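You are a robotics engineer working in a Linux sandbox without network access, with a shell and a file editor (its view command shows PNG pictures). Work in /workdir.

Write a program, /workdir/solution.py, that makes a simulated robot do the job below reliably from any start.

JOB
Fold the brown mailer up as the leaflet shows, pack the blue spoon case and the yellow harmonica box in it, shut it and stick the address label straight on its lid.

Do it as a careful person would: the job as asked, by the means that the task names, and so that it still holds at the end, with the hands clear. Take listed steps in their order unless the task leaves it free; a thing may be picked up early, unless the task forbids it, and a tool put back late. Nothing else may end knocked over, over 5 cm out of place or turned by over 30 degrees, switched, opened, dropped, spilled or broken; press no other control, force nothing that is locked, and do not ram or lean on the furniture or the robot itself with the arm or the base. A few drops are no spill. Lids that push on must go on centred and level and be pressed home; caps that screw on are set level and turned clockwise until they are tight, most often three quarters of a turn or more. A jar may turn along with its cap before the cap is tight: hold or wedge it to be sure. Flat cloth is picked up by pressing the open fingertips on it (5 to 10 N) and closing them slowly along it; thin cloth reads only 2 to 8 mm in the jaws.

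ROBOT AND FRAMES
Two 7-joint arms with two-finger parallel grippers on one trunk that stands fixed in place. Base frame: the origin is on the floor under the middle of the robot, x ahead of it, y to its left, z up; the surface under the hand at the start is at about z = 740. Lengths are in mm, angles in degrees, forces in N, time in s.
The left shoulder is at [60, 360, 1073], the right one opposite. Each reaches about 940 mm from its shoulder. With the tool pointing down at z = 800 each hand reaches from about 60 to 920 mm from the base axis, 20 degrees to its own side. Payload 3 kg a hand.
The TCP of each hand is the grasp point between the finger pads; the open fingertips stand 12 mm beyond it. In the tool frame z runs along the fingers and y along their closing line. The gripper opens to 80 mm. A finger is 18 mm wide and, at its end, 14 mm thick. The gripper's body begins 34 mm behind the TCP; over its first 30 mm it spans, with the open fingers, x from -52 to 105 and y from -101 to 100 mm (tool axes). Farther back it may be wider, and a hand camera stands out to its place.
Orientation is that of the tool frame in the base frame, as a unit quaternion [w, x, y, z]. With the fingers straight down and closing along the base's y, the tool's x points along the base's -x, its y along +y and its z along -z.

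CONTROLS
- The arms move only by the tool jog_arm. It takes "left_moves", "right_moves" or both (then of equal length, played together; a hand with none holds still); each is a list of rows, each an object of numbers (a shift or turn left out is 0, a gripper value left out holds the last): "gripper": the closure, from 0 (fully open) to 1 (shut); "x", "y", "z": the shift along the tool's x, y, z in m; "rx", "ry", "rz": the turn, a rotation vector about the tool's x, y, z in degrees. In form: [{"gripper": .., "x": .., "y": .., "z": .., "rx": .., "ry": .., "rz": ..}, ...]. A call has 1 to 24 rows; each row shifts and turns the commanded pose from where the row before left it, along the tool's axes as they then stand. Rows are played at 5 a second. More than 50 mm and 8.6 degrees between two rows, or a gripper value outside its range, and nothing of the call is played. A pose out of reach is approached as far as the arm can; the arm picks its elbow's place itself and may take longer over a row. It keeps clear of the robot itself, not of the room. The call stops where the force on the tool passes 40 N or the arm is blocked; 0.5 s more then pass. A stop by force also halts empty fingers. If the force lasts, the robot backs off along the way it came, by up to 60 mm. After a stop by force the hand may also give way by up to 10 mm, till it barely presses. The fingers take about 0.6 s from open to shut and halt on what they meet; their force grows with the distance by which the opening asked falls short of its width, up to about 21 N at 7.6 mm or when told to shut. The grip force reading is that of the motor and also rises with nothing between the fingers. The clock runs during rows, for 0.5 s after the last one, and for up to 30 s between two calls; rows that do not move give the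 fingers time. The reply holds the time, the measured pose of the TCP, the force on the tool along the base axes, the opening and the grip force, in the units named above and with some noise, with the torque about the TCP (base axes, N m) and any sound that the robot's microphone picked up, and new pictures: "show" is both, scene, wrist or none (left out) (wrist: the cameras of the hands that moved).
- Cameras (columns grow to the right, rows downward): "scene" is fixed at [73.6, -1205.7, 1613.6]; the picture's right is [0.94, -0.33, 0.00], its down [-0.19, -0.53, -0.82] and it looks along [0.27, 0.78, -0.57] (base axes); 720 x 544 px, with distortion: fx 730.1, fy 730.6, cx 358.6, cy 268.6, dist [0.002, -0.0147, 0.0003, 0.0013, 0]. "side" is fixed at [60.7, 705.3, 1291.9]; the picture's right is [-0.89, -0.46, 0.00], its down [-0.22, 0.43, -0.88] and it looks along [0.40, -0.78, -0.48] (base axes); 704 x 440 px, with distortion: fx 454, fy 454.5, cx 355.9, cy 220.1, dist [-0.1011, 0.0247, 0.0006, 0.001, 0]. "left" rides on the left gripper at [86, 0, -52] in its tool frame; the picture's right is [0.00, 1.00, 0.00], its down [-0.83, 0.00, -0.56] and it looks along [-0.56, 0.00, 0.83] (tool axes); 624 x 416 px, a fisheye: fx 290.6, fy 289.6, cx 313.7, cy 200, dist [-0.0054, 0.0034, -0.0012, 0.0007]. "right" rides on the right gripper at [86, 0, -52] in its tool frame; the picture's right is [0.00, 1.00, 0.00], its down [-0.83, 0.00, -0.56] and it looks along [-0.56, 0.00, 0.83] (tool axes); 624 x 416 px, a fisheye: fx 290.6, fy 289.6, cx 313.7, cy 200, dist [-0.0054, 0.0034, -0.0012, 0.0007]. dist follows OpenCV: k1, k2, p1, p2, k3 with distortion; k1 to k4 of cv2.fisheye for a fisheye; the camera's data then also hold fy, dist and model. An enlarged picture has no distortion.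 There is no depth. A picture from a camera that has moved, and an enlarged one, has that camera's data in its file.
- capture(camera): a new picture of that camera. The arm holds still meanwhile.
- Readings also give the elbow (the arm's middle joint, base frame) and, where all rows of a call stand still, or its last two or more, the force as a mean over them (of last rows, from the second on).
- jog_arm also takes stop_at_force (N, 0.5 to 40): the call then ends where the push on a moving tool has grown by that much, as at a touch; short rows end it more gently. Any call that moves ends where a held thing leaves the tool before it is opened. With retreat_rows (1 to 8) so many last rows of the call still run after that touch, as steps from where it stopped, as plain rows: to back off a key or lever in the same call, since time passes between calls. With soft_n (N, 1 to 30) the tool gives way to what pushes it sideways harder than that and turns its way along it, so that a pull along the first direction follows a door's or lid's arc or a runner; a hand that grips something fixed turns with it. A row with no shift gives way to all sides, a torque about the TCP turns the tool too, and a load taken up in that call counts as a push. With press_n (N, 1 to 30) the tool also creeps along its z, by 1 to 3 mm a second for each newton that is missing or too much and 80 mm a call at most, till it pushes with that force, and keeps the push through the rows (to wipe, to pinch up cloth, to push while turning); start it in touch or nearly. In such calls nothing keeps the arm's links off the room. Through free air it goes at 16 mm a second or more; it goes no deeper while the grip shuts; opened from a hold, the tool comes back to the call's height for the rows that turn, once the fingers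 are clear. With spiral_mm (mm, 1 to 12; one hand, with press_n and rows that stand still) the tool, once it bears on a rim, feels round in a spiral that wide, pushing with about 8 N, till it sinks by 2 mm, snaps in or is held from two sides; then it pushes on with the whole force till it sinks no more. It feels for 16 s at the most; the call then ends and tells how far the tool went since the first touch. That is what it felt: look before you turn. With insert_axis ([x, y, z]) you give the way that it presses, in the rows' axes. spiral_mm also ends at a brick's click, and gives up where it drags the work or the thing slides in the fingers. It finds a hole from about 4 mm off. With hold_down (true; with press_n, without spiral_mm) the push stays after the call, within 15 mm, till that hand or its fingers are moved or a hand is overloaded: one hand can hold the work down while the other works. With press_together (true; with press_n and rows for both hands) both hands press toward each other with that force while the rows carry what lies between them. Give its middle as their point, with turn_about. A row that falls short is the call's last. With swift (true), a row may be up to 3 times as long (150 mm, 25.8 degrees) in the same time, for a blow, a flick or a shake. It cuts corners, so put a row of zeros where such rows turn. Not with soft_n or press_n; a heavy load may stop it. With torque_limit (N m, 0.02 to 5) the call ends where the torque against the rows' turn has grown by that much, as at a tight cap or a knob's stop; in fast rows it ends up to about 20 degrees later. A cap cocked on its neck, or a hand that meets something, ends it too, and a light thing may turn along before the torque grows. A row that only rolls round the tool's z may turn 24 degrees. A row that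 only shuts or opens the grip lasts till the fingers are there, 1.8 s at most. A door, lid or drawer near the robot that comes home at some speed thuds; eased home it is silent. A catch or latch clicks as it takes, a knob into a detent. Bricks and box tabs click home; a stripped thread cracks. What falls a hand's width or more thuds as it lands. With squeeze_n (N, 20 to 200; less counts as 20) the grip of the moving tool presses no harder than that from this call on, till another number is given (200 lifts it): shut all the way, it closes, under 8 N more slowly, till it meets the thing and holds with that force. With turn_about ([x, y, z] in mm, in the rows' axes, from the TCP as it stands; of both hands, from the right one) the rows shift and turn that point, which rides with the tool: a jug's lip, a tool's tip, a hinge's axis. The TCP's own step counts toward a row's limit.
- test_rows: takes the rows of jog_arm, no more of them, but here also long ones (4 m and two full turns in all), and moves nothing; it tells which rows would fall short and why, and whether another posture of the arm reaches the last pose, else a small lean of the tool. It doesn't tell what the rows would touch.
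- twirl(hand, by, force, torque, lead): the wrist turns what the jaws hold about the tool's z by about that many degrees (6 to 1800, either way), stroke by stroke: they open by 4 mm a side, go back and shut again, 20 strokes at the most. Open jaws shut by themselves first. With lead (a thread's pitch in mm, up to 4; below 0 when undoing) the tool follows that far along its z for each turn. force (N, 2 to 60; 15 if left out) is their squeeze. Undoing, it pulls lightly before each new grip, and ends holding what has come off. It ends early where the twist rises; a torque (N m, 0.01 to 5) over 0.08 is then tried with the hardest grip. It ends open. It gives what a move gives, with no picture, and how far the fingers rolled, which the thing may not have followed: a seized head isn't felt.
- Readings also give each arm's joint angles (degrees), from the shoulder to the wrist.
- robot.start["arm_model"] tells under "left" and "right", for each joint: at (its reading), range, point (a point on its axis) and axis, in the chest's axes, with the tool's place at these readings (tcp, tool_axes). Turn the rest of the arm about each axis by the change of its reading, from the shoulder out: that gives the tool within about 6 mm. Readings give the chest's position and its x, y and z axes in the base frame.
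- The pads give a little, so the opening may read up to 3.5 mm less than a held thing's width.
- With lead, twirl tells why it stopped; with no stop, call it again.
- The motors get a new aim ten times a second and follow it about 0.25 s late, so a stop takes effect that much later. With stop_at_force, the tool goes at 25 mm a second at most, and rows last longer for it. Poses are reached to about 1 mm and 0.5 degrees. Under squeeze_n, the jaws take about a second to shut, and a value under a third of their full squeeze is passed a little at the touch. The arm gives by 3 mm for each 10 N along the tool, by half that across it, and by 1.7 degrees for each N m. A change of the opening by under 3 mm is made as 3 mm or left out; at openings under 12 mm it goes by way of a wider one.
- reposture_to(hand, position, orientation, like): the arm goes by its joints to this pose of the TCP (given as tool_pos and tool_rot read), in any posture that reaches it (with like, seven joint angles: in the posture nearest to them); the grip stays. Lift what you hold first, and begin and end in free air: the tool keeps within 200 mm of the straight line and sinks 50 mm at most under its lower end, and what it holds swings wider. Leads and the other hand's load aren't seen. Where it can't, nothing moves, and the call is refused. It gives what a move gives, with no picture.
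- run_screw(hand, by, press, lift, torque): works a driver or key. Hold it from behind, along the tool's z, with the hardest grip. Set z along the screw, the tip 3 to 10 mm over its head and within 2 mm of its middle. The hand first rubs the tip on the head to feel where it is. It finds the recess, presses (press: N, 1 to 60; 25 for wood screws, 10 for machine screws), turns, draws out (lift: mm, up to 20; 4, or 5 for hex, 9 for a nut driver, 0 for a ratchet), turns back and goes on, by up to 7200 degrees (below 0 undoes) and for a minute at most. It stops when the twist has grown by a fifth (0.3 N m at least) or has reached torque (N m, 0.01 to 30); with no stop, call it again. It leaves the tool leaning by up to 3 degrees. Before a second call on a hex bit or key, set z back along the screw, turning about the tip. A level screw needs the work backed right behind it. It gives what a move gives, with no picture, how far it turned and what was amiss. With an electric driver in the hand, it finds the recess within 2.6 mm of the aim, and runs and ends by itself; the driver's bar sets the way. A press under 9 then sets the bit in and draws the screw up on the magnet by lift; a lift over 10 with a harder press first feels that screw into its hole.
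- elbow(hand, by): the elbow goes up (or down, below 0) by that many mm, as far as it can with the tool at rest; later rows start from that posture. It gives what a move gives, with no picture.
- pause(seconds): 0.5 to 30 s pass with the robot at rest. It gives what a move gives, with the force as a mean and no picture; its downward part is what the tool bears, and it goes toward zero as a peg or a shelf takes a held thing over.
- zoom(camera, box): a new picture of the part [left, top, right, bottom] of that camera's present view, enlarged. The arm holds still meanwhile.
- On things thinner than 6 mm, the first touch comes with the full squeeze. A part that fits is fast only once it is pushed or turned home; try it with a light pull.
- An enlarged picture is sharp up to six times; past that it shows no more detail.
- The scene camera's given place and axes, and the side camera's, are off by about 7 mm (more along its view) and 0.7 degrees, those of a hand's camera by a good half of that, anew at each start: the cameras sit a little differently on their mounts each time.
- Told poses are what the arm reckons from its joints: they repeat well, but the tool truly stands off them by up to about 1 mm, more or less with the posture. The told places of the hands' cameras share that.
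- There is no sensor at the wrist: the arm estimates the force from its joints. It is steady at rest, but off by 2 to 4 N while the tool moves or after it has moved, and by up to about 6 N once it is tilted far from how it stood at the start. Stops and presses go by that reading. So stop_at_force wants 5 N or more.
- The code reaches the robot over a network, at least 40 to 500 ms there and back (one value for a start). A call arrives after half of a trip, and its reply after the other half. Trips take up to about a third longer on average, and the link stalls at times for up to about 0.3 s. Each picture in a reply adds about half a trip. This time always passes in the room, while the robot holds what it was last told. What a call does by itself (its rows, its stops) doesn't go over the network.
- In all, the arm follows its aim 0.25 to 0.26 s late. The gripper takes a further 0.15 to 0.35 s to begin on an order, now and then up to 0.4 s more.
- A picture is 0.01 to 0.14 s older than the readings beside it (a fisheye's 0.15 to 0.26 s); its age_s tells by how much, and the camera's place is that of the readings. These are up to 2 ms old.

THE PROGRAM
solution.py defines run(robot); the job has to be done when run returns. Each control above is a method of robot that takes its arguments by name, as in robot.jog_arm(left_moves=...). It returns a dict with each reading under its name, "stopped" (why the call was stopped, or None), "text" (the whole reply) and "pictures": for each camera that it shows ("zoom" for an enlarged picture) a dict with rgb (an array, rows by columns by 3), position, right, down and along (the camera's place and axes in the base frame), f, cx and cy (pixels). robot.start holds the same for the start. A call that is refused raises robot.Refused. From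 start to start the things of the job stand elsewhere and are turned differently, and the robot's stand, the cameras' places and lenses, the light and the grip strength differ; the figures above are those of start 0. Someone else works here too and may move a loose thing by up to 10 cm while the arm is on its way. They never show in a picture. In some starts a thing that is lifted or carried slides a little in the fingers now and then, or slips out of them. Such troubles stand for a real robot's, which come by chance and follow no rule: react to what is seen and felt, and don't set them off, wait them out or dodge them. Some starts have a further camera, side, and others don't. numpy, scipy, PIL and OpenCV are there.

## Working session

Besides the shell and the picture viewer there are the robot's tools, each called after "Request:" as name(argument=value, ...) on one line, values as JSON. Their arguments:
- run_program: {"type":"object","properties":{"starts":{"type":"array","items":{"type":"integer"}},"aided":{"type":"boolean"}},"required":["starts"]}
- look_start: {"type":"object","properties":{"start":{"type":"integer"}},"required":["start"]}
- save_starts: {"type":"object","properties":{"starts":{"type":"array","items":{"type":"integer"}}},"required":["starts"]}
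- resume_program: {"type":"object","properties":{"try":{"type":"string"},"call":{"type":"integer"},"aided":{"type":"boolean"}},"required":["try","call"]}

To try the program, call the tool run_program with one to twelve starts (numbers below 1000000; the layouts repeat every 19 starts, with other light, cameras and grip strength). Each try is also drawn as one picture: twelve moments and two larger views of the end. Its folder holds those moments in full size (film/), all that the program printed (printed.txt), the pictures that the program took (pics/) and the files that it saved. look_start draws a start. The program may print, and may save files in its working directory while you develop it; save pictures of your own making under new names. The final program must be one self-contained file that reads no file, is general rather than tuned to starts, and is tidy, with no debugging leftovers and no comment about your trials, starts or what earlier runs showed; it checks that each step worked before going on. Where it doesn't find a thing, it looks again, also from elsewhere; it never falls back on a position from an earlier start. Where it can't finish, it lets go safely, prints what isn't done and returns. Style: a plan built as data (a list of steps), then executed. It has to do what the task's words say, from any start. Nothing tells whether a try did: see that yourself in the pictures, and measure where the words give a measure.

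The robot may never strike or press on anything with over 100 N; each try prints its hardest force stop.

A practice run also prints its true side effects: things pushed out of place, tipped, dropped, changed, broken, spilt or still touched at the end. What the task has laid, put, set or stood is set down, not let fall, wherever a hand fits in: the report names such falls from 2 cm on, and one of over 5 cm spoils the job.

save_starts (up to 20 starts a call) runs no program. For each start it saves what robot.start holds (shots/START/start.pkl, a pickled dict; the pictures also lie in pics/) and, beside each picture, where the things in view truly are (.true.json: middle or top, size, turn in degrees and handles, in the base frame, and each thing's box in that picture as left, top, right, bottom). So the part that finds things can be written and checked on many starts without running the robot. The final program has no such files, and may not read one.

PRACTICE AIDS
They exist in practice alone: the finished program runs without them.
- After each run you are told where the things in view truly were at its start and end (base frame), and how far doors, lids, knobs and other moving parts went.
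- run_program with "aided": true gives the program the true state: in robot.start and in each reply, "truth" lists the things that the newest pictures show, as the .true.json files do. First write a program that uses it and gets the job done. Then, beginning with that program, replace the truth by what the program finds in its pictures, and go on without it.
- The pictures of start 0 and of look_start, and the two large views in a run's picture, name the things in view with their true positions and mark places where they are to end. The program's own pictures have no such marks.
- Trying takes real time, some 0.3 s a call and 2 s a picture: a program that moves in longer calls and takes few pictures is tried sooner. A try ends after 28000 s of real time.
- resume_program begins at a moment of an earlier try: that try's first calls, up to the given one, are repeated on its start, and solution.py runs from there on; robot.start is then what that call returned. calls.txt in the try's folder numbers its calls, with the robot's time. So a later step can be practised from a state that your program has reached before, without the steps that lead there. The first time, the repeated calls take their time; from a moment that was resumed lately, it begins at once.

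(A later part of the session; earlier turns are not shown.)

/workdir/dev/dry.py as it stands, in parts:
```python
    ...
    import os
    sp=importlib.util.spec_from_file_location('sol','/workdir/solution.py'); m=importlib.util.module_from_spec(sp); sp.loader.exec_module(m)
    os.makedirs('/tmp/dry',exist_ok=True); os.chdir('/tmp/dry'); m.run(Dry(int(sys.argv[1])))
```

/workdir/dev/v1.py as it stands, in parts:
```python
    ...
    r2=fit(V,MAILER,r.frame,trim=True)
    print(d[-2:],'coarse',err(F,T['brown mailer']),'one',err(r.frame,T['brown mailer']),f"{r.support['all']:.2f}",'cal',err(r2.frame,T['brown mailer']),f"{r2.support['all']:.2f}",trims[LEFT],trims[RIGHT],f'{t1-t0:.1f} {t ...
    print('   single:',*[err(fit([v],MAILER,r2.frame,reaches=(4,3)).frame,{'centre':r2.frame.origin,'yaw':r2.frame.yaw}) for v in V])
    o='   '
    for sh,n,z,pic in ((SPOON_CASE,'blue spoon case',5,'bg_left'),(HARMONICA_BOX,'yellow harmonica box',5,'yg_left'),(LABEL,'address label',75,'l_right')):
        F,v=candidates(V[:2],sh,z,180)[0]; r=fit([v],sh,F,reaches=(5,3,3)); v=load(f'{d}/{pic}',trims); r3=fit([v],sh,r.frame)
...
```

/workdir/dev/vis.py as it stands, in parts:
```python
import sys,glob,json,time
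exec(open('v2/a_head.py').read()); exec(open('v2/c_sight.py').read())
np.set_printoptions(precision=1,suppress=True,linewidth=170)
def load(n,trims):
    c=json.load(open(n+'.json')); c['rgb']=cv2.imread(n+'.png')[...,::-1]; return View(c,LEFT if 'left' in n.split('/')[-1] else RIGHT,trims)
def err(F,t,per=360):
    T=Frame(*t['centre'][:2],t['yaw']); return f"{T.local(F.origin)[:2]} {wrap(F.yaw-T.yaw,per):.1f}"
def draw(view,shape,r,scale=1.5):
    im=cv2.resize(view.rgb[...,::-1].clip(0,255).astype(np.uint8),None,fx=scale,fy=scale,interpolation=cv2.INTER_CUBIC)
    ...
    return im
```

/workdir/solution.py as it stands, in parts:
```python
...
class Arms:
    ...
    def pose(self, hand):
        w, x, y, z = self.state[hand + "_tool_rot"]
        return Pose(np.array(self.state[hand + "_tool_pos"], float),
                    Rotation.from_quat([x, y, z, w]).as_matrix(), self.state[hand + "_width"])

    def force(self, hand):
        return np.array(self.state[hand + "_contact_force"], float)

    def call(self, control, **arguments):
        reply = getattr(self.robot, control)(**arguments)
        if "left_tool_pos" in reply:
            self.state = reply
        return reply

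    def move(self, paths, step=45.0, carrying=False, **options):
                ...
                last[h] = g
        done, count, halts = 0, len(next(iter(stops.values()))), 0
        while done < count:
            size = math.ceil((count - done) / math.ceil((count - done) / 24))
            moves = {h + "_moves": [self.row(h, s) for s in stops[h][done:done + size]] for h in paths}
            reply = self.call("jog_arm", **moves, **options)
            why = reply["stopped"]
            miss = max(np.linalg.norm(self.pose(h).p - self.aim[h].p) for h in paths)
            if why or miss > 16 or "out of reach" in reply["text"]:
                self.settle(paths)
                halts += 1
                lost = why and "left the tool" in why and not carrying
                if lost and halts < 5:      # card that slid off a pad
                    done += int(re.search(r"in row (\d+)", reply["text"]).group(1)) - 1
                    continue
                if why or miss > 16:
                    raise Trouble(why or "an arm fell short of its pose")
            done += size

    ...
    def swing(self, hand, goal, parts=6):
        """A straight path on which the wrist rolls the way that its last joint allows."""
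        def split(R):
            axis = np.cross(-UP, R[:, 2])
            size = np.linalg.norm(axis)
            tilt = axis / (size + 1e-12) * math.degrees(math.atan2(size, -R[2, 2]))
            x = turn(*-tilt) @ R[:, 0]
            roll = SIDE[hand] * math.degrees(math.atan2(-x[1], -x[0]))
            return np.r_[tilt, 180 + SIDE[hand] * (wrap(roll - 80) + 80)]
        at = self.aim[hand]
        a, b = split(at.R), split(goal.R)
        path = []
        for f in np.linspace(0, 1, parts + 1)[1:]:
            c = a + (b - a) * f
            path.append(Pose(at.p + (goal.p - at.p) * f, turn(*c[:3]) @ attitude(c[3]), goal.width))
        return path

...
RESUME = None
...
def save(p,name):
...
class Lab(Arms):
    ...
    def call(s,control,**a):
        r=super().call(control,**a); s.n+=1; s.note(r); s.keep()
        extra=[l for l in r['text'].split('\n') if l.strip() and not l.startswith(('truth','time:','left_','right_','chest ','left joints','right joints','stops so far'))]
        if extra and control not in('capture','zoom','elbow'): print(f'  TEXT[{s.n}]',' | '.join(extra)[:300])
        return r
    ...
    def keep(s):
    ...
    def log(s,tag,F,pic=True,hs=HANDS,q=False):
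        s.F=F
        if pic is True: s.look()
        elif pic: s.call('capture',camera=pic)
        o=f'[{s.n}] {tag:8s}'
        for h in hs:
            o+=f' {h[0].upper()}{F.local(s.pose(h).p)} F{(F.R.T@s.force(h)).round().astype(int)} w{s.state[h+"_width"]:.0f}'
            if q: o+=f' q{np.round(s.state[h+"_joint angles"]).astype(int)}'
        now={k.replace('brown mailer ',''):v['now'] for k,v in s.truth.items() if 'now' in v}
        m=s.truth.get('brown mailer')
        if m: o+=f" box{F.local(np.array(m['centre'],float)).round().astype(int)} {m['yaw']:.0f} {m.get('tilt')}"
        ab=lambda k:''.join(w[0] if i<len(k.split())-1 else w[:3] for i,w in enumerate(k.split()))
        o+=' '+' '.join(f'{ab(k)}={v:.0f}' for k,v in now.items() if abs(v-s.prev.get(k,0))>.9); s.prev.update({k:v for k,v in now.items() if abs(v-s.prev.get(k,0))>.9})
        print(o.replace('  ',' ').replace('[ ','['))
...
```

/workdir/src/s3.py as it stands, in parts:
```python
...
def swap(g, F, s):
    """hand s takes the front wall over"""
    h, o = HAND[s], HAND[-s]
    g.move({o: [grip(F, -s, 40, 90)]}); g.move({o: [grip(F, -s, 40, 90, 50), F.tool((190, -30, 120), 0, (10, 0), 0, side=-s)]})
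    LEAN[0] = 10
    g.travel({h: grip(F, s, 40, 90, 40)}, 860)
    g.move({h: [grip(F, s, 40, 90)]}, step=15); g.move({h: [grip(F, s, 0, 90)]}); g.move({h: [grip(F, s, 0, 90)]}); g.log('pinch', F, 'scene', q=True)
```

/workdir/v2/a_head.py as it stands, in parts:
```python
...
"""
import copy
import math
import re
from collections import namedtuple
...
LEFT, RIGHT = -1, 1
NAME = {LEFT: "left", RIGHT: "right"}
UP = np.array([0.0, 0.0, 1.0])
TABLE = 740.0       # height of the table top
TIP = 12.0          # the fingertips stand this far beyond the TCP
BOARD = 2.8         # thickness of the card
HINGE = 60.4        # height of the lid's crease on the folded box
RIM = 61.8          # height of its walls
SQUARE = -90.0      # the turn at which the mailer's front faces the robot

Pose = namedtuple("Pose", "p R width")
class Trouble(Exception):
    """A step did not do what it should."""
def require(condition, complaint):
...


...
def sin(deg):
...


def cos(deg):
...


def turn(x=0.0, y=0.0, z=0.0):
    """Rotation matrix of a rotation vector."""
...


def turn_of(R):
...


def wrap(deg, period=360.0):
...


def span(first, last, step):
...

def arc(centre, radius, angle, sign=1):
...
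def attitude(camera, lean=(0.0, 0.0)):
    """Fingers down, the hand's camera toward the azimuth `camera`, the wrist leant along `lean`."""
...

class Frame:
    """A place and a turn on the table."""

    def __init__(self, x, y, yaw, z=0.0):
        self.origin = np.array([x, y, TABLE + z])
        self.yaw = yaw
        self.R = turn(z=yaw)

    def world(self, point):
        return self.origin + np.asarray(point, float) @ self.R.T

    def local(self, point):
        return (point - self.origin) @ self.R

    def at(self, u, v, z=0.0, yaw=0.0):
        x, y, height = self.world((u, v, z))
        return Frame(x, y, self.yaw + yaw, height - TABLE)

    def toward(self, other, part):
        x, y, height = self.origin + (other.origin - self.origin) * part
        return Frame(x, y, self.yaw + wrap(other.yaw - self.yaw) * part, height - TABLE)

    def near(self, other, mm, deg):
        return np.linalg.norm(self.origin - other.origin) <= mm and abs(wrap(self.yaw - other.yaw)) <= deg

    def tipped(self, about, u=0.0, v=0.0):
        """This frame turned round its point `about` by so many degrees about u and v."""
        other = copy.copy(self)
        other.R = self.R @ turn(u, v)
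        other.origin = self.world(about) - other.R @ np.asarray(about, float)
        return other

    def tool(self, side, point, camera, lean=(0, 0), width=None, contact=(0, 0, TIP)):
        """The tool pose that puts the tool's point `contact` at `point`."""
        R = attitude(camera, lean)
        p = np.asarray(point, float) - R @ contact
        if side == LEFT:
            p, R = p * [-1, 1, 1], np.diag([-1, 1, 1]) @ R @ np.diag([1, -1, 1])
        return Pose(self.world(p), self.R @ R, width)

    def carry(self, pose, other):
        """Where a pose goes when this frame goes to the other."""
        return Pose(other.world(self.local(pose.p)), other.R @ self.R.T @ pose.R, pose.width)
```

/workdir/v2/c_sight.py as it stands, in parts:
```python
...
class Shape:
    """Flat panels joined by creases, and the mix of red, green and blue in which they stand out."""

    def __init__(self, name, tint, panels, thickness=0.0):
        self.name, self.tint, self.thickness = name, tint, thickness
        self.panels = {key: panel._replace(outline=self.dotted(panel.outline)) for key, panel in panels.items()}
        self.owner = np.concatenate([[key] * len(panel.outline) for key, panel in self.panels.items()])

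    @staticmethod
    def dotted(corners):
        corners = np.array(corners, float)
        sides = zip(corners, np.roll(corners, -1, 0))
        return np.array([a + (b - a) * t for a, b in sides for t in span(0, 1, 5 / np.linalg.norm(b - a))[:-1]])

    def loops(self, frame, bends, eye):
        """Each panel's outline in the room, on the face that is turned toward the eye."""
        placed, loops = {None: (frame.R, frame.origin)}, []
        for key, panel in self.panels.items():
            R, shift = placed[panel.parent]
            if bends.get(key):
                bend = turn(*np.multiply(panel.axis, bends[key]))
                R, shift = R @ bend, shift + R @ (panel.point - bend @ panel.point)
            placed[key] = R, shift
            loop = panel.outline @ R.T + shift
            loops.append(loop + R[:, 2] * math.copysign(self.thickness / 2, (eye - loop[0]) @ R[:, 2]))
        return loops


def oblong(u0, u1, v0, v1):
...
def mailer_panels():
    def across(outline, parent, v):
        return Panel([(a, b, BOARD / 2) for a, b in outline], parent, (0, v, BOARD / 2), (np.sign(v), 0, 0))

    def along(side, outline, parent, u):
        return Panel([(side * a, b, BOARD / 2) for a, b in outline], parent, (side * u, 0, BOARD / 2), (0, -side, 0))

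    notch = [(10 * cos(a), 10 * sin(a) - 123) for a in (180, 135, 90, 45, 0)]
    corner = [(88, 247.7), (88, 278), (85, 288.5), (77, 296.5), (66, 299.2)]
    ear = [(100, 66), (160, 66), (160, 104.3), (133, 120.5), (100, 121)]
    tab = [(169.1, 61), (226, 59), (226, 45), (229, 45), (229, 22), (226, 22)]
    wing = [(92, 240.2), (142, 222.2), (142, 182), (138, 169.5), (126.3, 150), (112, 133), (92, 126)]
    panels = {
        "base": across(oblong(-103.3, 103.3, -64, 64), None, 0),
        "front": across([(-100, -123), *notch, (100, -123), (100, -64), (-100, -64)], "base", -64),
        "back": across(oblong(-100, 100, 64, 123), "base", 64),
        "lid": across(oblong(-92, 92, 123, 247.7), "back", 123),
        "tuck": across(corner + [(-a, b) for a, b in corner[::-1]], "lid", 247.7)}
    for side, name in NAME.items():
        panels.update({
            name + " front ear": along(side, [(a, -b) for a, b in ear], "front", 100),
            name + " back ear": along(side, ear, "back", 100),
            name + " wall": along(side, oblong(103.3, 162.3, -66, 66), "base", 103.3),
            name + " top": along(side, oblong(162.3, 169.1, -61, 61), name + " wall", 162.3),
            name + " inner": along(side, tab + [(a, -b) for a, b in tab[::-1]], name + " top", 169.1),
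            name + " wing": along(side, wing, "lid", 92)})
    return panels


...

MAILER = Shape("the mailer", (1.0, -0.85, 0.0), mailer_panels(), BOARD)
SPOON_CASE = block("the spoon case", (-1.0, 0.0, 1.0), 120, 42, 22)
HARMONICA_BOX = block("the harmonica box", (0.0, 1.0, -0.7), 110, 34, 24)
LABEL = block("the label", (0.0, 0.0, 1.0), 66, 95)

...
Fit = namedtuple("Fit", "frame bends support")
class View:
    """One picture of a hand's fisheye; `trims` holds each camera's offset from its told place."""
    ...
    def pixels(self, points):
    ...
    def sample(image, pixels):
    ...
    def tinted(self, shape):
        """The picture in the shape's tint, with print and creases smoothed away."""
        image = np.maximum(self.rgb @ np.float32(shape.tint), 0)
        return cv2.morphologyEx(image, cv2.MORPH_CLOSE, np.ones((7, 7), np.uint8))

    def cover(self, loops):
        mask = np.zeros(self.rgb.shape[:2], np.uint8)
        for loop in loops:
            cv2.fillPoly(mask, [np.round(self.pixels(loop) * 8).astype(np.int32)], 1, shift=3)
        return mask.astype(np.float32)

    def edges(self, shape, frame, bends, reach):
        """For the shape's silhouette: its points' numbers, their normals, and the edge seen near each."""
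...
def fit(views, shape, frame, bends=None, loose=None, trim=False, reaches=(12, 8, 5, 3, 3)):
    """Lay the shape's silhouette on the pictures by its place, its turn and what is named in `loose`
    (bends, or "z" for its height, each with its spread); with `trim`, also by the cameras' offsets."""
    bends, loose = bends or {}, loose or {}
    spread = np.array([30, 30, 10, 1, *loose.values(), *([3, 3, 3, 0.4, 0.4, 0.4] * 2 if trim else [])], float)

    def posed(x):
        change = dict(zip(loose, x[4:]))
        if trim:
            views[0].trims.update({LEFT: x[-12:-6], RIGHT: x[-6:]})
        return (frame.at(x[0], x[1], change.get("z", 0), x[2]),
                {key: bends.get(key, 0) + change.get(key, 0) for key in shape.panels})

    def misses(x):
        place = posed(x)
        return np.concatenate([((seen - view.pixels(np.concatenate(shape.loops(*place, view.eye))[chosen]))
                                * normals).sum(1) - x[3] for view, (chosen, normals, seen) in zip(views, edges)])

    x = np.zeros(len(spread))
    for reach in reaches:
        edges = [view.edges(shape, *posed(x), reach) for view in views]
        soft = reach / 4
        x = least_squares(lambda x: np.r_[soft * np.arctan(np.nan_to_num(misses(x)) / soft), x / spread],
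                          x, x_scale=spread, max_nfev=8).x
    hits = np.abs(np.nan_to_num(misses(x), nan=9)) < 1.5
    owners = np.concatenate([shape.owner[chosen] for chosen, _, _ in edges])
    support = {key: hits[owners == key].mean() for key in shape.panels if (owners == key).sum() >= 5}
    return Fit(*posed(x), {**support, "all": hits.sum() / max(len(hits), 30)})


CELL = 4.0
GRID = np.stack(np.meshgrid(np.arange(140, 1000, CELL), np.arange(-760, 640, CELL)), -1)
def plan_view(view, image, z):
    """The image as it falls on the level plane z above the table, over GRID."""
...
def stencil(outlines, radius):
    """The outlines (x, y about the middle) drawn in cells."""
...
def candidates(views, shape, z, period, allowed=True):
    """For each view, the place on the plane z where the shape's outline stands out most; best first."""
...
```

```bash
cd /workdir; python3 - <<'E'
p='v2/a_head.py'; s=open(p).read()
a=s.index("class Frame:"); b=s.index("    def tool(")
s=s[:a]+'''class Frame:
    """A place and a turn on the table."""

    def __init__(self, x, y, yaw, z=0.0):
        self.origin = np.array([x, y, TABLE + z])
        self.R = turn(z=yaw)

    @property
    def yaw(self):
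        return math.degrees(math.atan2(self.R[1, 0], self.R[0, 0]))

    def world(self, point):
        return self.origin + np.asarray(point, float) @ self.R.T

    def local(self, point):
        return (point - self.origin) @ self.R

    def at(self, u, v, z=0.0, yaw=0.0):
        other = copy.copy(self)
        other.origin, other.R = self.world((u, v, z)), self.R @ turn(z=yaw)
        return other

    def toward(self, other, part):
        return self.at(*self.local(other.origin) * part, wrap(other.yaw - self.yaw) * part)

    def near(self, other, mm, deg):
        return np.linalg.norm(self.origin - other.origin) <= mm and abs(wrap(self.yaw - other.yaw)) <= deg

    def tipped(self, about, u=0.0, v=0.0):
        """This frame turned round its point `about` by so many degrees about u and v."""
        other = copy.copy(self)
        other.R = self.R @ turn(u, v)
        other.origin = self.world(about) - other.R @ np.asarray(about, float)
        return other

'''+s[b:]
s=s.replace('import copy\nimport math','import copy\nimport itertools\nimport math').replace('BOARD = 2.8 ','TCP = (0, 0, 0)\nBOARD = 2.8 ')
open(p,'w').write(s)
p='v2/c_sight.py'; s=open(p).read()
s=s.replace('''    """Flat panels joined by creases, and the mix of red, green and blue in which they stand out."""''','''    """Flat panels joined by creases. They stand out in `tint`: shares of red, green and blue, and a cap."""''')
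s=s.replace("np.maximum(self.rgb @ np.float32(shape.tint), 0)","np.clip(self.rgb @ np.float32(shape.tint[:3]), 0, shape.tint[3])")
s=s.replace("(1.0, -0.85, 0.0)","(1.0, -0.85, 0.0, 60)").replace("(-1.0, 0.0, 1.0)","(-1.0, 0.0, 1.0, 25)").replace("(0.0, 1.0, -0.7)","(0.0, 1.0, -0.7, 255)").replace("(0.0, 0.0, 1.0), 66","(0.0, 0.0, 1.0, 255), 66")
s=s.replace('''    def cover(self, loops):''','''    def surfaces(self):
        """1 where the picture shows card, -1 where it shows the green table, else 0."""
        red, green, blue = np.moveaxis(cv2.GaussianBlur(self.rgb, (0, 0), 1.0) + 4, -1, 0)
        warmth = np.log(red / green)
        burnt = red > 0.92 * np.percentile(red, 99.8)
        table = (warmth < -0.045) & (blue < 1.05 * green) & ~burnt
        card = (burnt | (warmth > 0.1)) & (warmth < 0.5) & (blue < 0.95 * green)
        return np.float32(card) - table

    def cover(self, loops):''')
s=s.replace('''CELL = 4.0''','''def nearby(view, shape, frame, bends):
    """The place within 12 cm of the frame at which the shape's silhouette stands out most."""
    chosen, normals, _ = view.edges(shape, frame, bends, 2)
    points = frame.local(np.concatenate(shape.loops(frame, bends, view.eye))[chosen])
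    image, astride = view.tinted(shape), normals[:, None] * [[-5], [5]]

    def contrast(place):
        return np.nansum(view.sample(image, view.pixels(place.world(points))[:, None] + astride) @ np.float32([1, -1]))

    shifts = span(-120, 120, 6)
    return max((frame.at(u, v, 0, yaw) for u, v, yaw in itertools.product(shifts, shifts, span(-18, 18, 6))),
               key=contrast)


CELL = 4.0''')
open(p,'w').write(s)
E
cat > v2/b_arms.py <<'E'
# ---------------------------------------------------------------- arms

class Arms:
    """Turns lists of tool poses into jog rows, and keeps the pose at which each hand aims."""

    def __init__(self, robot):
        self.robot = robot
        self.state = robot.start
        self.aim = {side: self.pose(side) for side in NAME}

    def pose(self, side):
        w, x, y, z = self.state[NAME[side] + "_tool_rot"]
        return Pose(np.array(self.state[NAME[side] + "_tool_pos"], float),
                    Rotation.from_quat([x, y, z, w]).as_matrix(), self.state[NAME[side] + "_width"])

    def force(self, side):
        return np.array(self.state[NAME[side] + "_contact_force"], float)

    def call(self, control, **arguments):
        try:
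            reply = getattr(self.robot, control)(**arguments)
        except self.robot.Refused as refusal:
            self.settle(NAME)
            raise Trouble(f"{control} was refused: {refusal}") from refusal
        if "left_tool_pos" in reply:
            self.state = reply
        return reply

    def wait(self, seconds):
        self.call("pause", seconds=seconds)

    def raise_elbow(self, side):
        self.call("elbow", hand=NAME[side], by=200)

    def settle(self, sides):
        """After a stop the hands aim where they stand."""
        self.aim.update({side: self.pose(side)._replace(width=None) for side in sides})

    def go(self, side, *poses, **options):
        self.move({side: poses}, **options)

    def grip(self, side, width):
        self.go(side, self.aim[side]._replace(width=width))

    def shifted(self, side, shift, width=None):
        return Pose(self.aim[side].p + shift, self.aim[side].R, width)

    def move(self, paths, step=45.0, carrying=False):
        """Play the paths ({side: [Pose]}) together, at most `step` mm a row."""
        stops = self.stops(paths, step)
        done, count, halts = 0, len(next(iter(stops.values()))), 0
        while done < count:
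            size = math.ceil((count - done) / math.ceil((count - done) / 24))
            reply = self.call("jog_arm", **{NAME[side] + "_moves": [self.row(side, stop) for stop in way[done:done + size]]
                                            for side, way in stops.items()})
            why = reply["stopped"]
            miss = max(np.linalg.norm(self.pose(side).p - self.aim[side].p) for side in paths)
            if why or miss > 16 or "out of reach" in reply["text"]:
                self.settle(paths)
                halts += 1
                row = re.search(r"in row (\d+)", reply["text"])
                if why and row and "left the tool" in why and not carrying and halts < 5:
                    done += int(row.group(1)) - 1       # card slid off a pad that only pushed it
                    continue
                require(not why and miss <= 16, why or "an arm fell short of its pose")
            done += size

    def stops(self, paths, step):
        stops, last = {side: [] for side in paths}, dict(self.aim)
        for i in range(max(map(len, paths.values()))):
            goals = {side: path[min(i, len(path) - 1)] for side, path in paths.items()}
            turns = {side: turn_of(last[side].R.T @ goal.R) for side, goal in goals.items()}
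            rows = max(max(np.linalg.norm(goal.p - last[side].p) / step, np.linalg.norm(turns[side]) / 8.0)
                       for side, goal in goals.items())
            rows = max(1, math.ceil(rows - 1e-6))
            for side, goal in goals.items():
                p, R, _ = last[side]
                stops[side] += [Pose(p + (goal.p - p) * k / rows, R @ turn(*turns[side] * k / rows), goal.width)
                                for k in range(1, rows + 1)]
            last.update(goals)
        return stops

    def row(self, side, goal):
        at = self.aim[side]
        numbers = np.r_[at.R.T @ (goal.p - at.p) / 1000, turn_of(at.R.T @ goal.R)]
        row = dict(zip(("x", "y", "z", "rx", "ry", "rz"), map(float, numbers)))
        if goal.width is not None:
            row["gripper"] = float(np.clip(1 - goal.width / 80, 0, 1))
        self.aim[side] = goal
        return row

    @staticmethod
    def swing(side, start, goal):
        """A straight path on which the wrist rolls the way that its last joint allows."""
        def split(R):
            axis = np.cross(-UP, R[:, 2])
            size = np.linalg.norm(axis)
            tilt = axis / (size + 1e-12) * math.degrees(math.atan2(size, -R[2, 2]))
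            x = turn(*-tilt) @ R[:, 0]
            roll = side * math.degrees(math.atan2(-x[1], -x[0]))
            return np.r_[tilt, 180 + side * (wrap(roll - 80) + 80)]

        a, b = split(start.R), split(goal.R)
        return [Pose(start.p + (goal.p - start.p) * part, turn(*mix[:3]) @ attitude(mix[3]), goal.width)
                for part in span(0, 1, 1 / 6)[1:] for mix in [a + (b - a) * part]]

    def travel(self, goals, height, **options):
        """Up to the height over the table, across, and down to the goals ({side: Pose})."""
        def aloft(pose):
            return pose._replace(p=np.r_[pose.p[:2], max(pose.p[2], TABLE + height)])

        tops = {side: aloft(self.shifted(side, 0)) for side in goals}
        self.move({side: [tops[side], *self.swing(side, tops[side], aloft(goal)), goal]
                   for side, goal in goals.items()}, **options)

    def press(self, poses, newtons):
        """Bring the tools down on what lies at the poses ({side: Pose}) till each bears so many newtons."""
        def sunk(depths):
            return {side: [pose._replace(p=pose.p - UP * depths[side])] for side, pose in poses.items()}

        self.move(sunk(dict.fromkeys(poses, -4)), step=8)
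        idle = {side: self.force(side)[2] for side in poses}
        depths = dict.fromkeys(poses, 1.0)
        for _ in range(3):
            self.move(sunk(depths), step=1)
            lack = {side: newtons - self.force(side)[2] + idle[side] for side in poses}
            if max(map(abs, lack.values())) < 1.5:
                break
            depths = {side: depths[side] + lack[side] / 3.3 for side in poses}


E
cat > v2/d_job.py <<'E'
# ---------------------------------------------------------------- what the robot knows

def watching(frame, side, height=230):
    """From here the hand's camera overlooks the frame."""
    return frame.tool(side, (140, 20, height), 0, width=80)


class Job(Arms):
    """The arms, with what has been seen and what each hand holds."""

    def __init__(self, robot):
        super().__init__(robot)
        self.trims = {side: np.zeros(6) for side in NAME}
        self.holds = dict.fromkeys(NAME)
        self.box = None         # the mailer's frame
        self.bends = {}         # its creases
        self.clear = None       # bare table, over GRID
        self.seen = {}          # where the other things were last seen
        self.views = []

    def photograph(self, *sides):
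        self.wait(0.5)
        self.views = [View(self.call("capture", camera=NAME[side])["pictures"][NAME[side]], side, self.trims)
                      for side in sides]
        return self.views

    def look(self, *sides, loose=None):
        """Find the mailer anew with these hands, and measure the bends named in `loose`."""
        sides = sides or [side for side in NAME if not self.holds[side]]
        for height in (230, 330):
            self.travel({side: watching(self.box, side, height) for side in sides}, 150)
            views = self.photograph(*sides)
            found = fit(views, MAILER, self.box, self.bends, loose)
            if found.support["all"] < 0.5:
                start = nearby(views[0], MAILER, self.box, self.bends)
                found = max(found, fit(views, MAILER, start, self.bends, loose), key=lambda f: f.support["all"])
            #@ self.fitted(found)
            if found.support["all"] > 0.3:
                self.box, self.bends = found.frame, found.bends
                return
        raise Trouble("the mailer is not to be seen as it should lie")

    def shows(self, bends, instead):
        """Whether the last pictures show the mailer with these bends rather than with the others."""
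        votes = area = 0
        for view in self.views:
            a, b = (view.cover(MAILER.loops(self.box, {**self.bends, **case}, view.eye)) for case in (bends, instead))
            votes += ((a - b) * view.surfaces()).sum()
            area += np.abs(a - b).sum()
        #@ print(f'      shows {list(bends)[0]} {votes / (area + 1):.2f} of {area:.0f}')
        return votes > 0.1 * area

    def site(self, patches, x, y):
        """The square place nearest to x, y where the patches (u0, u1, v0, v1) fall on bare table."""
        kernel = stencil([np.array(oblong(*patch)) @ turn(z=SQUARE)[:2, :2].T for patch in patches], 400)
        blocked = cv2.filter2D(np.float32(~self.clear), -1, np.float32(kernel))
        cost = 1.5 * blocked + np.linalg.norm(GRID - (x, y), axis=-1)
        #@ print('      site', GRID.reshape(-1, 2)[cost.argmin()], 'blocked', round(blocked.flat[cost.argmin()]))
        return Frame(*GRID.reshape(-1, 2)[cost.argmin()], SQUARE)


def detect(views, shape, z, period, allowed=True):
    """The frame of a thing that lies flat on the plane z, or None."""
    for start, view in candidates(views, shape, z, period, allowed):
        found = fit([view], shape, start, reaches=(8, 5, 3, 3))
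        if found.support["all"] > 0.55:
            return found.frame
    return None


def survey(job):
    """Find the blank, trim the hand cameras on it, and map the bare table and the other things."""
    views = []
    for x, y in ((480, -40), (420, -140), (560, 40)):
        over = Frame(x, y, SQUARE)
        job.travel({side: over.tool(side, (200, 0, 370), -90, (0, 15), 80) for side in NAME}, 250)
        views += job.photograph(*NAME)
        job.box = detect(job.views, MAILER, 0, 360)
        if job.box:
            break
    require(job.box, "the flat mailer was not found")
    x, y, _ = job.box.world((0, 40, 0))
    over = Frame(np.clip(x, 440, 560), np.clip(y, -140, 40), SQUARE)
    for camera, height in ((65, 250), (0, 290)):
        job.travel({side: over.tool(side, (170, 0, height), camera, width=80) for side in NAME}, 250)
        views += job.photograph(*NAME)
    found = fit(views, MAILER, job.box, trim=True)
    #@ job.fitted(found); print('      trims', job.trims[LEFT], job.trims[RIGHT])
    require(found.support["all"] > 0.7, "the views of the blank disagree")
    job.box, job.bends = found.frame, found.bends

    bare = sum(np.float32(plan_view(view, view.surfaces(), 0) < -0.5) for view in views) > 0
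    blank = np.zeros(bare.shape, np.uint8)
    for loop in MAILER.loops(job.box, {}, UP * 2000):
        cv2.fillPoly(blank, [np.round((loop[:, :2] - GRID[0, 0]) / CELL).astype(np.int32)], 1)
    clear = cv2.morphologyEx(blank | bare, cv2.MORPH_CLOSE, np.ones((5, 5), np.uint8))
    job.clear = cv2.morphologyEx(clear, cv2.MORPH_OPEN, np.ones((7, 7), np.uint8)) > 0
    for shape, z in ((SPOON_CASE, TRAY), (HARMONICA_BOX, TRAY), (LABEL, FEEDER)):
        job.seen[shape.name] = detect(views, shape, z, 180, ~job.clear & REACH)
        #@ job.spotted(shape, job.seen[shape.name])
    #@ job.save_map()


E
cat > v2/e_fold.py <<'E'
# ---------------------------------------------------------------- folding

FLAT_ROOM = [(-240, 240, -75, 75), (-170, 170, -130, 250), (-100, 100, 0, 310), (-30, 30, -150, 0)]
BACK_ROOM = [(-240, 240, -75, 75), (-170, 170, 0, 250), (-100, 100, 0, 310), (60, 240, 200, 340)]
SIDE_ROOM = [(-240, 240, -75, 75), (-200, 200, 0, 175)]
BOX_ROOM = [(-200, 200, -80, 200), (-120, 120, 0, 240)]


def drag(job, goal):
    """Slide the blank under a fingertip of each hand."""
    box = job.box
    middle = box.at(0, 10, 0, SQUARE - box.yaw - wrap(goal.yaw - box.yaw) / 2)
    poses = {side: middle.tool(side, (124, 0, BOARD), -45, (9, -9), 0, (9, 0, TIP)) for side in NAME}
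    job.travel({side: pose._replace(p=pose.p + 15 * UP) for side, pose in poses.items()}, 120)
    job.press(poses, 5)
    way = [box.toward(goal, part) for part in span(0, 1.08, 0.18)]
    job.move({side: [box.carry(job.aim[side], place) for place in way] for side in NAME}, step=8)
    job.move({side: [job.shifted(side, 6 * UP)] for side in NAME}, step=1.5)
    job.box = goal


def lay_square(job):
    site = job.site(FLAT_ROOM, 425, -40)
    for _ in range(6):
        job.look()
        if job.box.near(site, 12, 3):
            return
        drag(job, job.box.toward(site, min(1, 48 / (abs(wrap(site.yaw - job.box.yaw)) + 1e-6))))
    require(job.box.near(site, 30, 8), "the blank does not follow the fingertips")


def raise_front(job):
    """The right hand holds the floor down; the left one lifts the wall's edge by friction and folds it over."""
    box = job.box

    def hold(up):
        return box.tool(RIGHT, (0, 30, BOARD + up), -90, (0, 42), 60, (-9, 0, TIP))

    def push(v, z, lean=0):
        return box.tool(LEFT, (0, v, z), -90, (0, -lean), 0, (-9, 0, TIP))

    def tips():
        return box.local(job.pose(LEFT).p) + (0, 9, -TIP)

    job.travel({RIGHT: hold(20), LEFT: push(-131, 20)}, 120)
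    job.move({RIGHT: [hold(4)], LEFT: [push(-131, 4)]}, step=10)
    job.move({RIGHT: [hold(-4.5)], LEFT: [push(-131, -3)]}, step=0.7)
    #@ job.log('down', 0)
    table = z = tips()[2]
    job.go(LEFT, push(-131, z), step=0.7)
    while tips()[2] < table + 0.25 and z < table + 2:
        z += 0.3
        job.go(LEFT, push(-131, z))
    idle = job.force(LEFT)
    for v in span(-128.5, -111, 2.5):
        job.go(LEFT, push(v, z), step=0.8)
        if (job.force(LEFT) - idle) @ box.R[:, 1] < -8.5:
            break
    #@ job.log('load', 0)
    crease = min(tips()[1] + 59, -59)
    job.go(LEFT, *(push(*arc((crease, z), crease - v, a, -1)) for a in (1.5, 3, 6, 10, 15, 20, 25, 30, 35, 40, 44)))
    #@ job.log('lift')
    job.go(LEFT, *(push(*arc((crease, z), crease - v, a, -1)) for a in (38, 32, 26)),
           push(*arc((crease, z), 62, 20, -1)), push(crease - 68, 18))

    def fold(a):
        return push(*arc((crease - 5, BOARD), np.interp(a, [40, 70], [50, 44]), a, -1), np.interp(a, [70, 130], [20, 30]))

    job.go(LEFT, push(crease - 68, 10, 20), push(crease - 56, 9, 20), *map(fold, span(12, 164, 6)))
    job.wait(3)
    #@ job.log('over')
    job.go(LEFT, *map(fold, span(156, 70, 8)))
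    job.go(RIGHT, hold(8), step=3)
    job.move({LEFT: [box.tool(LEFT, (60, -100, 120), -90, (5, -15))], RIGHT: [box.tool(RIGHT, (70, 40, 100), -90, (5, 25))]})
    job.bends.update({"front": 88, "left front ear": -23, "right front ear": -23})
    job.look(loose={"front": 8, "left front ear": 15, "right front ear": 15})
    require(job.shows({"front": 88}, {"front": 45}), "the front wall does not stand")


def front_grip(box, side, width=0, up=0):
    return box.tool(side, (76, -64, 47 + up), 0, (10, 0), width, TCP)


def take_front(job, side):
    if job.holds[side] == "front":
        return
    job.travel({side: front_grip(job.box, side, 40, 40)}, 120)
    job.go(side, front_grip(job.box, side, 40), step=15)
    job.grip(side, 0)
    job.wait(0.5)
    job.holds[side] = "front"
    #@ job.log('pinch', 0)
    require(1.5 < job.pose(side).width < 6, "the front wall is not in the jaws")


def release(job, side):
    """Let go of the wall or the ear, and stand by at the side."""
    if job.holds[side]:
        job.grip(side, 34)
        job.go(side, job.shifted(side, -42 * job.aim[side].R[:, 2]))
        job.go(side, *job.swing(side, job.aim[side], job.box.tool(side, (190, -30, 130), 0, (10, 0))))
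        job.holds[side] = None


def carry(job, side, goal):
    """Slide the mailer by its front wall."""
    take_front(job, side)
    if not job.box.near(goal, 10, 2):
        held, box = job.aim[side], job.box
        way = [box.toward(goal, part).at(0, 0, 1.5) for part in span(0, 1, 0.25)] + [goal]
        job.go(side, *(box.carry(held, place) for place in way), step=15)
        job.box = goal


def raise_back(job):
    """The left hand rolls the blank so that the right one gets under the lid, and on behind the back wall."""
    carry(job, LEFT, job.site(BACK_ROOM, 425, -40))
    job.look()
    box, held = job.box, job.aim[LEFT]

    def holder(roll, wall=90):
        return box.carry(held, box.tipped((-160, 0, 0), v=-roll).tipped((0, -64, BOARD / 2), u=90 - wall))

    def finger(u, v, z, lean, camera=0):
        return box.tool(RIGHT, (u, v, z), camera, (lean * cos(camera), lean * sin(camera)), 0)

    def under(a, inward=0.0):
        v, z = arc((64, BOARD / 2), 203, a)
        return finger(79 - 20 * inward, v + 18 * sin(a) - 16 * inward, z - 27 - 20 * inward, 38 + 7 * inward, 90 * inward)

    def wedge(a):
        return box.tool(RIGHT, (-30, *arc((65, BOARD / 2), 53, a)), 90, (0, np.interp(a, [90, 140], [45, 28])), 0, (-9, 0, TIP))

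    job.travel({RIGHT: finger(115, 270, 100, 25)}, 140)
    job.raise_elbow(RIGHT)
    job.move({RIGHT: [finger(115, 270, 60, 25), finger(112, 270, 14, 25)], LEFT: [holder(7), holder(15)]}, step=15)
    #@ job.log('roll')
    job.go(RIGHT, finger(84, 270, 16, 28), finger(79, 270, 30, 38), step=6)
    job.move({RIGHT: [under(a) for a in span(16.5, 21, 0.9)], LEFT: [holder(a, 112 - 1.5 * a) for a in span(12.5, 0, 2.5)]})
    job.go(RIGHT, *map(under, span(21, 68, 1.5)))
    #@ job.log('68')
    job.go(RIGHT, *(under(68, part) for part in span(0, 1, 0.1)))
    job.go(RIGHT, finger(-10, 108, 70, 45, 90), wedge(62), step=12)
    #@ job.log('wedge')
    job.move({RIGHT: [wedge(a) for a in span(62, 112, 5)], LEFT: [holder(0, a) for a in span(112, 80, 3.2)]})
    job.go(RIGHT, *map(wedge, span(112, 144, 4)))
    job.wait(3)
    #@ job.log('over')
    job.move({RIGHT: [wedge(a) for a in span(140, 68, 8)], LEFT: [holder(0, a) for a in span(80, 89, 1)]})
    job.go(RIGHT, finger(-10, 130, 35, 45, 90), finger(190, 130, 45, 45, 90))
    job.go(RIGHT, *job.swing(RIGHT, job.aim[RIGHT], finger(230, 20, 100, 20)))
    job.bends.update({"front": 89, "back": 68, "lid": -14})
    job.look(loose=HANGING_LID)
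    require(job.shows({"back": 68, "lid": -14}, {"back": 15, "lid": 15}), "the back wall does not stand")


HANGING_LID = {"back": 8, "lid": 12, "tuck": 6}

# Fingertip paths round the ears: u, v, z, the camera's azimuth, and the lean along u and v.
BACK_EAR = [(190, 108, 70, -10, 25, 8), (190, 108, 22, -10, 25, 8), (148, 108, 22, -10, 25, 8),
            (149, 83, 26, -10, 25, 8), (147, 66, 31, -20, 22, 5), (139, 52, 35, -30, 18, 3),
            (126, 41, 37, -40, 15, 0), (110, 35, 37, -48, 12, 0), (94, 35, 37, -58, 8, 0),
            (79, 41, 36, -70, 5, 0), (68, 54, 34, -80, 5, 0), (68, 58, 33, -80, 5, 0)]
FRONT_EAR = [(*point, 0, 10, 0) for point in [
    (137, -116, 80), (137, -116, 35), (148, -76, 35), (146, -53, 35), (136, -37, 35), (120, -26, 35),
    (106, -22, 35), (96, -20, 35), (84, -21, 35), (71, -27, 35), (68, -31, 35)]]


def fold_ears(job, side):
    """Bend both ears of one side far inward, so that they spring back to square."""
    release(job, side)
    carry(job, -side, job.site(SIDE_ROOM + [(side * 190, side * 325, 55, 125)], 520, 0))
    job.look(loose=HANGING_LID)
    ears = [NAME[side] + " back ear", NAME[side] + " front ear"]
    for way in (BACK_EAR, FRONT_EAR):
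        poses = [job.box.tool(side, (u, v, z), camera, lean, 0) for u, v, z, camera, *lean in way]
        job.travel({side: poses[0]}, 110)
        job.raise_elbow(side)
        job.go(side, *poses[1:-4], step=12)
        job.go(side, *poses[-4:], step=8)
        job.wait(3)
        #@ job.log('ear')
        job.go(side, *poses[:-7:-1], poses[-6]._replace(p=poses[-6].p + job.box.R @ (side * 20, 0, 60)))
    job.bends.update({**dict.fromkeys(ears, 92), "back": 60, "lid": -19})
    job.look(loose=HANGING_LID)
    for ear in ears:
        require(job.shows({ear: 92}, {ear: 0}), f"the {ear} is not turned in")


def take_ear(job, side):
    """Pinch a back ear and set the back wall upright by it."""
    def grip(width, wall=60, up=0):
        return job.box.tipped((0, 64, BOARD / 2), u=wall - 90).tool(side, (100, 28, 43 + up), -90, (0, -8), width, TCP)

    job.travel({side: grip(36)._replace(p=job.box.world((side * 100, 30, 110)))}, 110)
    job.go(side, grip(36, up=25), grip(36), step=12)
    job.grip(side, 0)
    job.holds[side] = "ear"
    job.go(side, *(grip(0, a) for a in span(60, 97, 4)))
    #@ job.log('righted')
    require(1.5 < job.pose(side).width < 6, "the back ear is not in the jaws")
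    job.bends.update({"back": 95, "lid": -15})


def fold_side(job, side):
    """The other hand rolls the mailer so that this one gets under the side; it raises the wall, folds
    the inner wall down between its fingers, and presses the tabs into their slots."""
    box, held = job.box, job.aim[-side]

    def holder(roll):
        return box.carry(held, box.tipped((-side * 103, 0, 0), v=-side * roll))

    def finger(u, z, camera, lean, width=0):
        return box.tool(side, (u, -24, z), camera, (lean, 0), width, (0, width / 2, TIP))

    def jaws(*way):
        return [finger(u, z, -90, lean, width) for u, z, lean, width in way]

    def astride(z, width):
        return box.tool(side, (100, -24, z), -90, width=width)

    job.travel({side: finger(255, 110, 0, 25)}, 120)
    job.raise_elbow(side)
    job.move({side: [finger(255, 100, 0, 25), finger(250, 90, 0, 25)], -side: [holder(12), holder(24)]}, step=12)
    #@ job.log('rolled')
    job.go(side, finger(212, 90, 0, 25), finger(205, 108, 0, 25), step=8)
    job.move({side: [finger(u, z, 0, 25) for u, z in ((197, 115), (186, 111), (177, 96), (162, 86))],
              -side: [holder(a) for a in (18, 12, 6, 0)]}, step=4)
    job.go(side, finger(147, 98, -30, 25), finger(120, 108, -60, 30),
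           *jaws((87, 104, 35, 0), (83, 100, 36, 25), (80, 96, 36, 60)), step=5)
    #@ job.log('open')
    job.go(side, *jaws((73, 85, 35, 60), (62, 65, 32, 58)), step=4)
    job.go(side, *jaws((63, 54, 26, 54), (66, 43, 22, 48), (66, 30, 14, 44), (73, 22, 5, 35)), step=3)
    #@ job.log('240')
    job.go(side, *jaws((84, 18, 0, 23), (90, 17.5, 0, 16)), step=2)
    job.go(side, *jaws((97.5, 17, 0, 4)))
    job.go(side, *jaws((97.5, 11, 0, 4)), step=1)
    #@ job.log('11')
    job.go(side, astride(17, 16))
    job.go(side, astride(10, 16), step=1.5)
    #@ job.log('seated', 0)
    job.go(side, astride(20, 26))
    job.go(side, astride(90, 26))
    names = [NAME[side] + part for part in (" wall", " top", " inner")]
    job.bends.update(dict.fromkeys(names, 90))
    job.look(loose={"back": 4, "lid": 10, "tuck": 6})
    require(job.shows(dict.fromkeys(names, 90), dict(zip(names, (60, 50, 50)))), f"the {NAME[side]} side has not latched")


def fold_first_side(job):
    take_ear(job, LEFT)
    release(job, RIGHT)
    job.look(loose={"back": 6, "lid": 12, "tuck": 6})
    fold_side(job, RIGHT)


def fold_second_side(job):
    take_front(job, RIGHT)
    release(job, LEFT)
    job.bends["back"] = 90
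    job.look(loose={"lid": 10, "tuck": 6})
    fold_side(job, LEFT)


E
sed -i 's/^SQUARE = -90.0 /TRAY = 5.0          # height of the tray'"'"'s floor\nFEEDER = 75.0       # height of the label on its feeder\nSQUARE = -90.0 /' v2/a_head.py
sed -i 's/^GRID = .*/&\nREACH = (GRID[..., 0] > 250) \& (GRID[..., 0] < 800)/' v2/c_sight.py
cat > v2/h_plan.py <<'E'
# ---------------------------------------------------------------- the plan

Step = namedtuple("Step", "name action arguments tries")

PLAN = [
    Step("survey the table", survey, (), 2),
    Step("lay the blank square", lay_square, (), 2),
    Step("raise the front wall", raise_front, (), 1),
    Step("raise the back wall", raise_back, (), 1),
    Step("turn in the right ears", fold_ears, (RIGHT,), 1),
    Step("turn in the left ears", fold_ears, (LEFT,), 1),
    Step("fold the right side", fold_first_side, (), 1),
    Step("fold the left side", fold_second_side, (), 1),
]


def let_go(job):
    pass


def run(robot):
    job = Job(robot)
    for number, step in enumerate(PLAN):
        #@ if job.begin(number, step): continue
        for attempt in range(step.tries):
            try:
                step.action(job, *step.arguments)
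                break
            except Trouble as trouble:
                print(f"{step.name}: {trouble}")
                #@ job.failed()
                let_go(job)
        else:
            print("Not done:", "; ".join(rest.name for rest in PLAN[number:]))
            return
    #@ job.begin(len(PLAN), None)
    print("The mailer is folded, packed, shut and labelled.")
E
cat > v2/z_dev.py <<'E'


import json, pickle, base64, traceback
from PIL import Image
np.set_printoptions(precision=1, suppress=True, linewidth=170)
TRUE = {'the spoon case': 'blue spoon case', 'the harmonica box': 'yellow harmonica box', 'the label': 'address label'}
def ab(k):
    k = k.replace('brown mailer ', '').replace('outer wall', 'wall').replace('wall top', 'top').replace('inner wall', 'inner').replace('lid wing', 'wing').replace('tuck flap', 'tuck').replace('front wall', 'front').replace('back wall', 'back').split()
    return ''.join(w[0] for w in k[:-1]) + k[-1][:4]
class Job(Job):
    KEEP = 'aim trims holds box bends clear seen truth prev n'.split()
    def __init__(s, robot):
        super().__init__(robot); s.truth = {}; s.prev = {}; s.n = 0; s.first = 0; s.note(robot.start); s.k = 0; s.fresh = set()
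        if RESUME:
            st = pickle.loads(base64.b64decode(RESUME)); s.first = st.pop('step')
            def frame(a):
                if a is None: return None
                f = Frame(0, 0, 0); f.origin, f.R = a; return f
            st['aim'] = {k: Pose(*a) for k, a in st['aim'].items()}; st['box'] = frame(st['box']); st['seen'] = {k: frame(a) for k, a in st['seen'].items()}
            st['clear'] = np.unpackbits(st['clear'])[:GRID[..., 0].size].reshape(GRID.shape[:2]) > 0
            s.__dict__.update(st)
    def begin(s, number, step):
        if number < s.first or number > LAST + 1: return True
        if number > 0:
            st = {k: getattr(s, k) for k in s.KEEP}; raw = lambda f: f and (f.origin, f.R)
            st.update(step=number, aim={k: tuple(a) for k, a in s.aim.items()}, box=raw(s.box), seen={k: raw(f) for k, f in s.seen.items()}, clear=np.packbits(s.clear))
            pickle.dump(st, open(f'state{number}.pkl', 'wb'))
        if number > LAST or not step: return True
        print(f'== {number} {step.name} (call {s.n}, {s.state["time"]:.0f} s)')
    def note(s, r):
        t = r.get('truth')
        if t:
            if isinstance(t, dict): t = t.get('things', t)
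            for x in t: s.truth[x['name']] = dict(x, n=s.n)
    def call(s, control, **a):
        r = super().call(control, **a); s.n += 1; s.note(r)
        extra = [l for l in r['text'].split('\n') if l.strip() and not l.startswith(('truth', 'time:', 'left_', 'right_', 'chest ', 'left joints', 'right joints', 'stops so far'))]
        if extra and control not in ('capture', 'zoom', 'elbow'): print(f'  TEXT[{s.n}]', ' | '.join(extra)[:160])
        with open('trace.jsonl', 'a') as f:
            f.write(json.dumps([s.n, control, [t.name + ':' + str(t.lineno) for t in traceback.extract_stack()[-5:-1]]] + [[s.state.get(h + k) for k in ('_tool_pos', '_tool_rot', '_contact_force', '_width', '_joint angles')] for h in NAME.values()], default=lambda x: x.tolist()) + '\n')
        return r
    def changes(s):
        now = {ab(k): v['now'] for k, v in s.truth.items() if 'now' in v}
        d = {k: v for k, v in now.items() if abs(v - s.prev.get(k, 0)) > 2.5}; s.prev.update(d)
        o = ' '.join(f'{k}={v:.0f}' for k, v in d.items()); m = s.truth.get('brown mailer')
        if m and s.box and m['n'] > s.n - 3: o = 'box(%.0f %.0f %.0f|%.0f|%s) ' % (*s.box.local(np.array(m['centre'], float)), wrap(m['yaw'] - s.box.yaw), m.get('tilt')) + o
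        return o
    def log(s, tag, pic=1):
        if pic and LOGS:
            for c in ('scene', 'side')[:LOGS]:
                try: s.robot.start['pictures'][c] if not RESUME else 0; s.call('capture', camera=c)
                except (Trouble, KeyError): pass
        F = s.box
        print(f'[{s.n}] {tag:7s}', *[NAME[h][0].upper() + '(%.0f %.0f %.0f)F(%.0f %.0f %.0f)w%.0f' % (*F.local(s.pose(h).p), *F.R.T @ s.force(h), s.pose(h).width) for h in NAME], s.changes())
    def fitted(s, r):
        keep, s.box = s.box, r.frame
        print(f'[{s.n}] look    sup {r.support["all"]:.2f} moved(%.0f %.0f|%.1f)' % (*keep.local(r.frame.origin)[:2], wrap(r.frame.yaw - keep.yaw)), *[f'{ab(k)}~{v:.0f}' for k, v in r.bends.items() if abs(v - s.bends.get(k, 0)) > .5], '|', s.changes()); s.box = keep
        s.overlay(MAILER, r)
    def overlay(s, shape, r):
        for view in s.views:
            im = np.ascontiguousarray(view.lens['rgb']).copy()
            for l in shape.loops(r.frame, r.bends, view.eye): cv2.polylines(im, [np.round(view.pixels(l) * 8).astype(np.int32)], True, (255, 0, 255), 1, cv2.LINE_AA, 3)
            Image.fromarray(im).save(f'fit{s.n:03d}{NAME[view.side][0]}.jpg', quality=88)
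        pickle.dump(dict(views=[(v.lens, v.side) for v in s.views], trims=s.trims, frame=(r.frame.origin, r.frame.R), bends=r.bends, truth=s.truth, shape=shape.name), open(f'fit{s.n:03d}.pkl', 'wb'))
    def spotted(s, shape, F):
        t = s.truth.get(TRUE[shape.name])
        print(f'[{s.n}] {shape.name}', 'NOT FOUND' if not F else t and 'off (%.1f %.1f %.1f|%.1f) tilt %s' % (*F.local(np.array(t['centre'], float)), wrap(t['yaw'] - F.yaw, 180), t['tilt']) or F.origin)
        if F: s.overlay(shape, Fit(F, {}, {}))
    def save_map(s): Image.fromarray(np.uint8(s.clear.T[::-1, ::-1]) * 255).save('map.png')
    def failed(s):
        print('   at', [t.name + ':' + str(t.lineno) for t in traceback.extract_tb(__import__('sys').exc_info()[2])][1:4])
        if s.box: s.log('FAILED')
E
cat > mk.py <<'E'
#!/usr/bin/env python3
"""mk.py [final] [-l LAST] [-g LOGS] [-r RUNDIR STEP]"""
import sys,glob,re,pickle,base64
a=sys.argv[1:]; opt=lambda k,d,n=1:(a[a.index(k)+n] if k in a else d)
src=''.join(open(f).read() for f in sorted(glob.glob('/workdir/v2/[a-y]_*.py')))
if 'final' in a: src=re.sub(r'(?m)^ *#@ .*\n','',src)
else:
    R=None
    if '-r' in a:
        d=glob.glob('/workdir/runs/'+opt('-r',0))[0]; b=open(f'{d}/state{opt("-r",0,2)}.pkl','rb').read(); R=base64.b64encode(b); print('resume',d.split('/')[-1],pickle.loads(b)['n'])
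    src=src.replace('#@ ','')+f'\n\nLAST={opt("-l",99)}; LOGS={opt("-g",1)}; RESUME={R!r}\n'+open('/workdir/v2/z_dev.py').read()
compile(src,'s','exec'); open('/workdir/solution.py','w').write(src)
E
chmod +x mk.py; python3 dev/v1.py | grep blue; ./mk.py -g 2
```

```text
   blue [1.5 1.1] 0.5 0.77 near [2.1 0.4] 0.4 0.77 | yell [0.2 0.8] 0.6 0.96 near [-1.9  1.1] 0.1 0.93 | addr [-0.9  1.6] -0.4 1.00 near [-1.3  1.6] -0.0 0.97 | 
   blue [-0.1 -0.3] 0.4 0.67 near [ 1.6 -0.4] -0.3 0.59 | yell [-0.7  0.2] 0.4 0.96 near [-1.2  0.6] 0.4 0.96 | addr [-1.4 -2.2] 0.0 1.00 near [-1.7  0.3] 0.2 1.00 | 
   blue [-6.2  6.3] -0.3 0.42 near [-2.  -1.7] -0.5 0.71 | yell [-2.1 -2.7] -0.0 0.82 near [-0.8 -1. ] -0.3 0.96 | addr [-1.7 -2.2] -0.5 1.00 near [0.2 0.2] -0.2 0.97 | 
   blue [0.5 1.6] 0.6 0.44 near [-2.5 -0.1] -0.0 0.74 | yell [-1.   0.3] 0.0 0.96 near [-0.8 -0.1] 0.2 0.96 | addr [-0.3  1.8] -0.1 1.00 near [-0.5  0.2] 0.2 0.97 | 
   blue [-3.1 -4.4] 0.1 0.80 near [-2.5  0.2] 0.5 0.76 | yell [-1.8 -3.7] 0.4 0.77 near [2.4 0.2] -0.0 0.85 | addr [-2.8  1. ] 0.1 1.00 near [-1.4  1.5] 0.5 0.98 | 
   blue [-0.2 -0.2] 0.2 0.78 near [1.3 0. ] -0.2 0.74 | yell [  0.1 -11.3] 18.5 0.47 near [  1.9 -12.6] 15.4 0.18 | addr [-1.3 -0.6] -0.9 0.98 near [-0.8  1.1] 0.4 0.97 | 
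```

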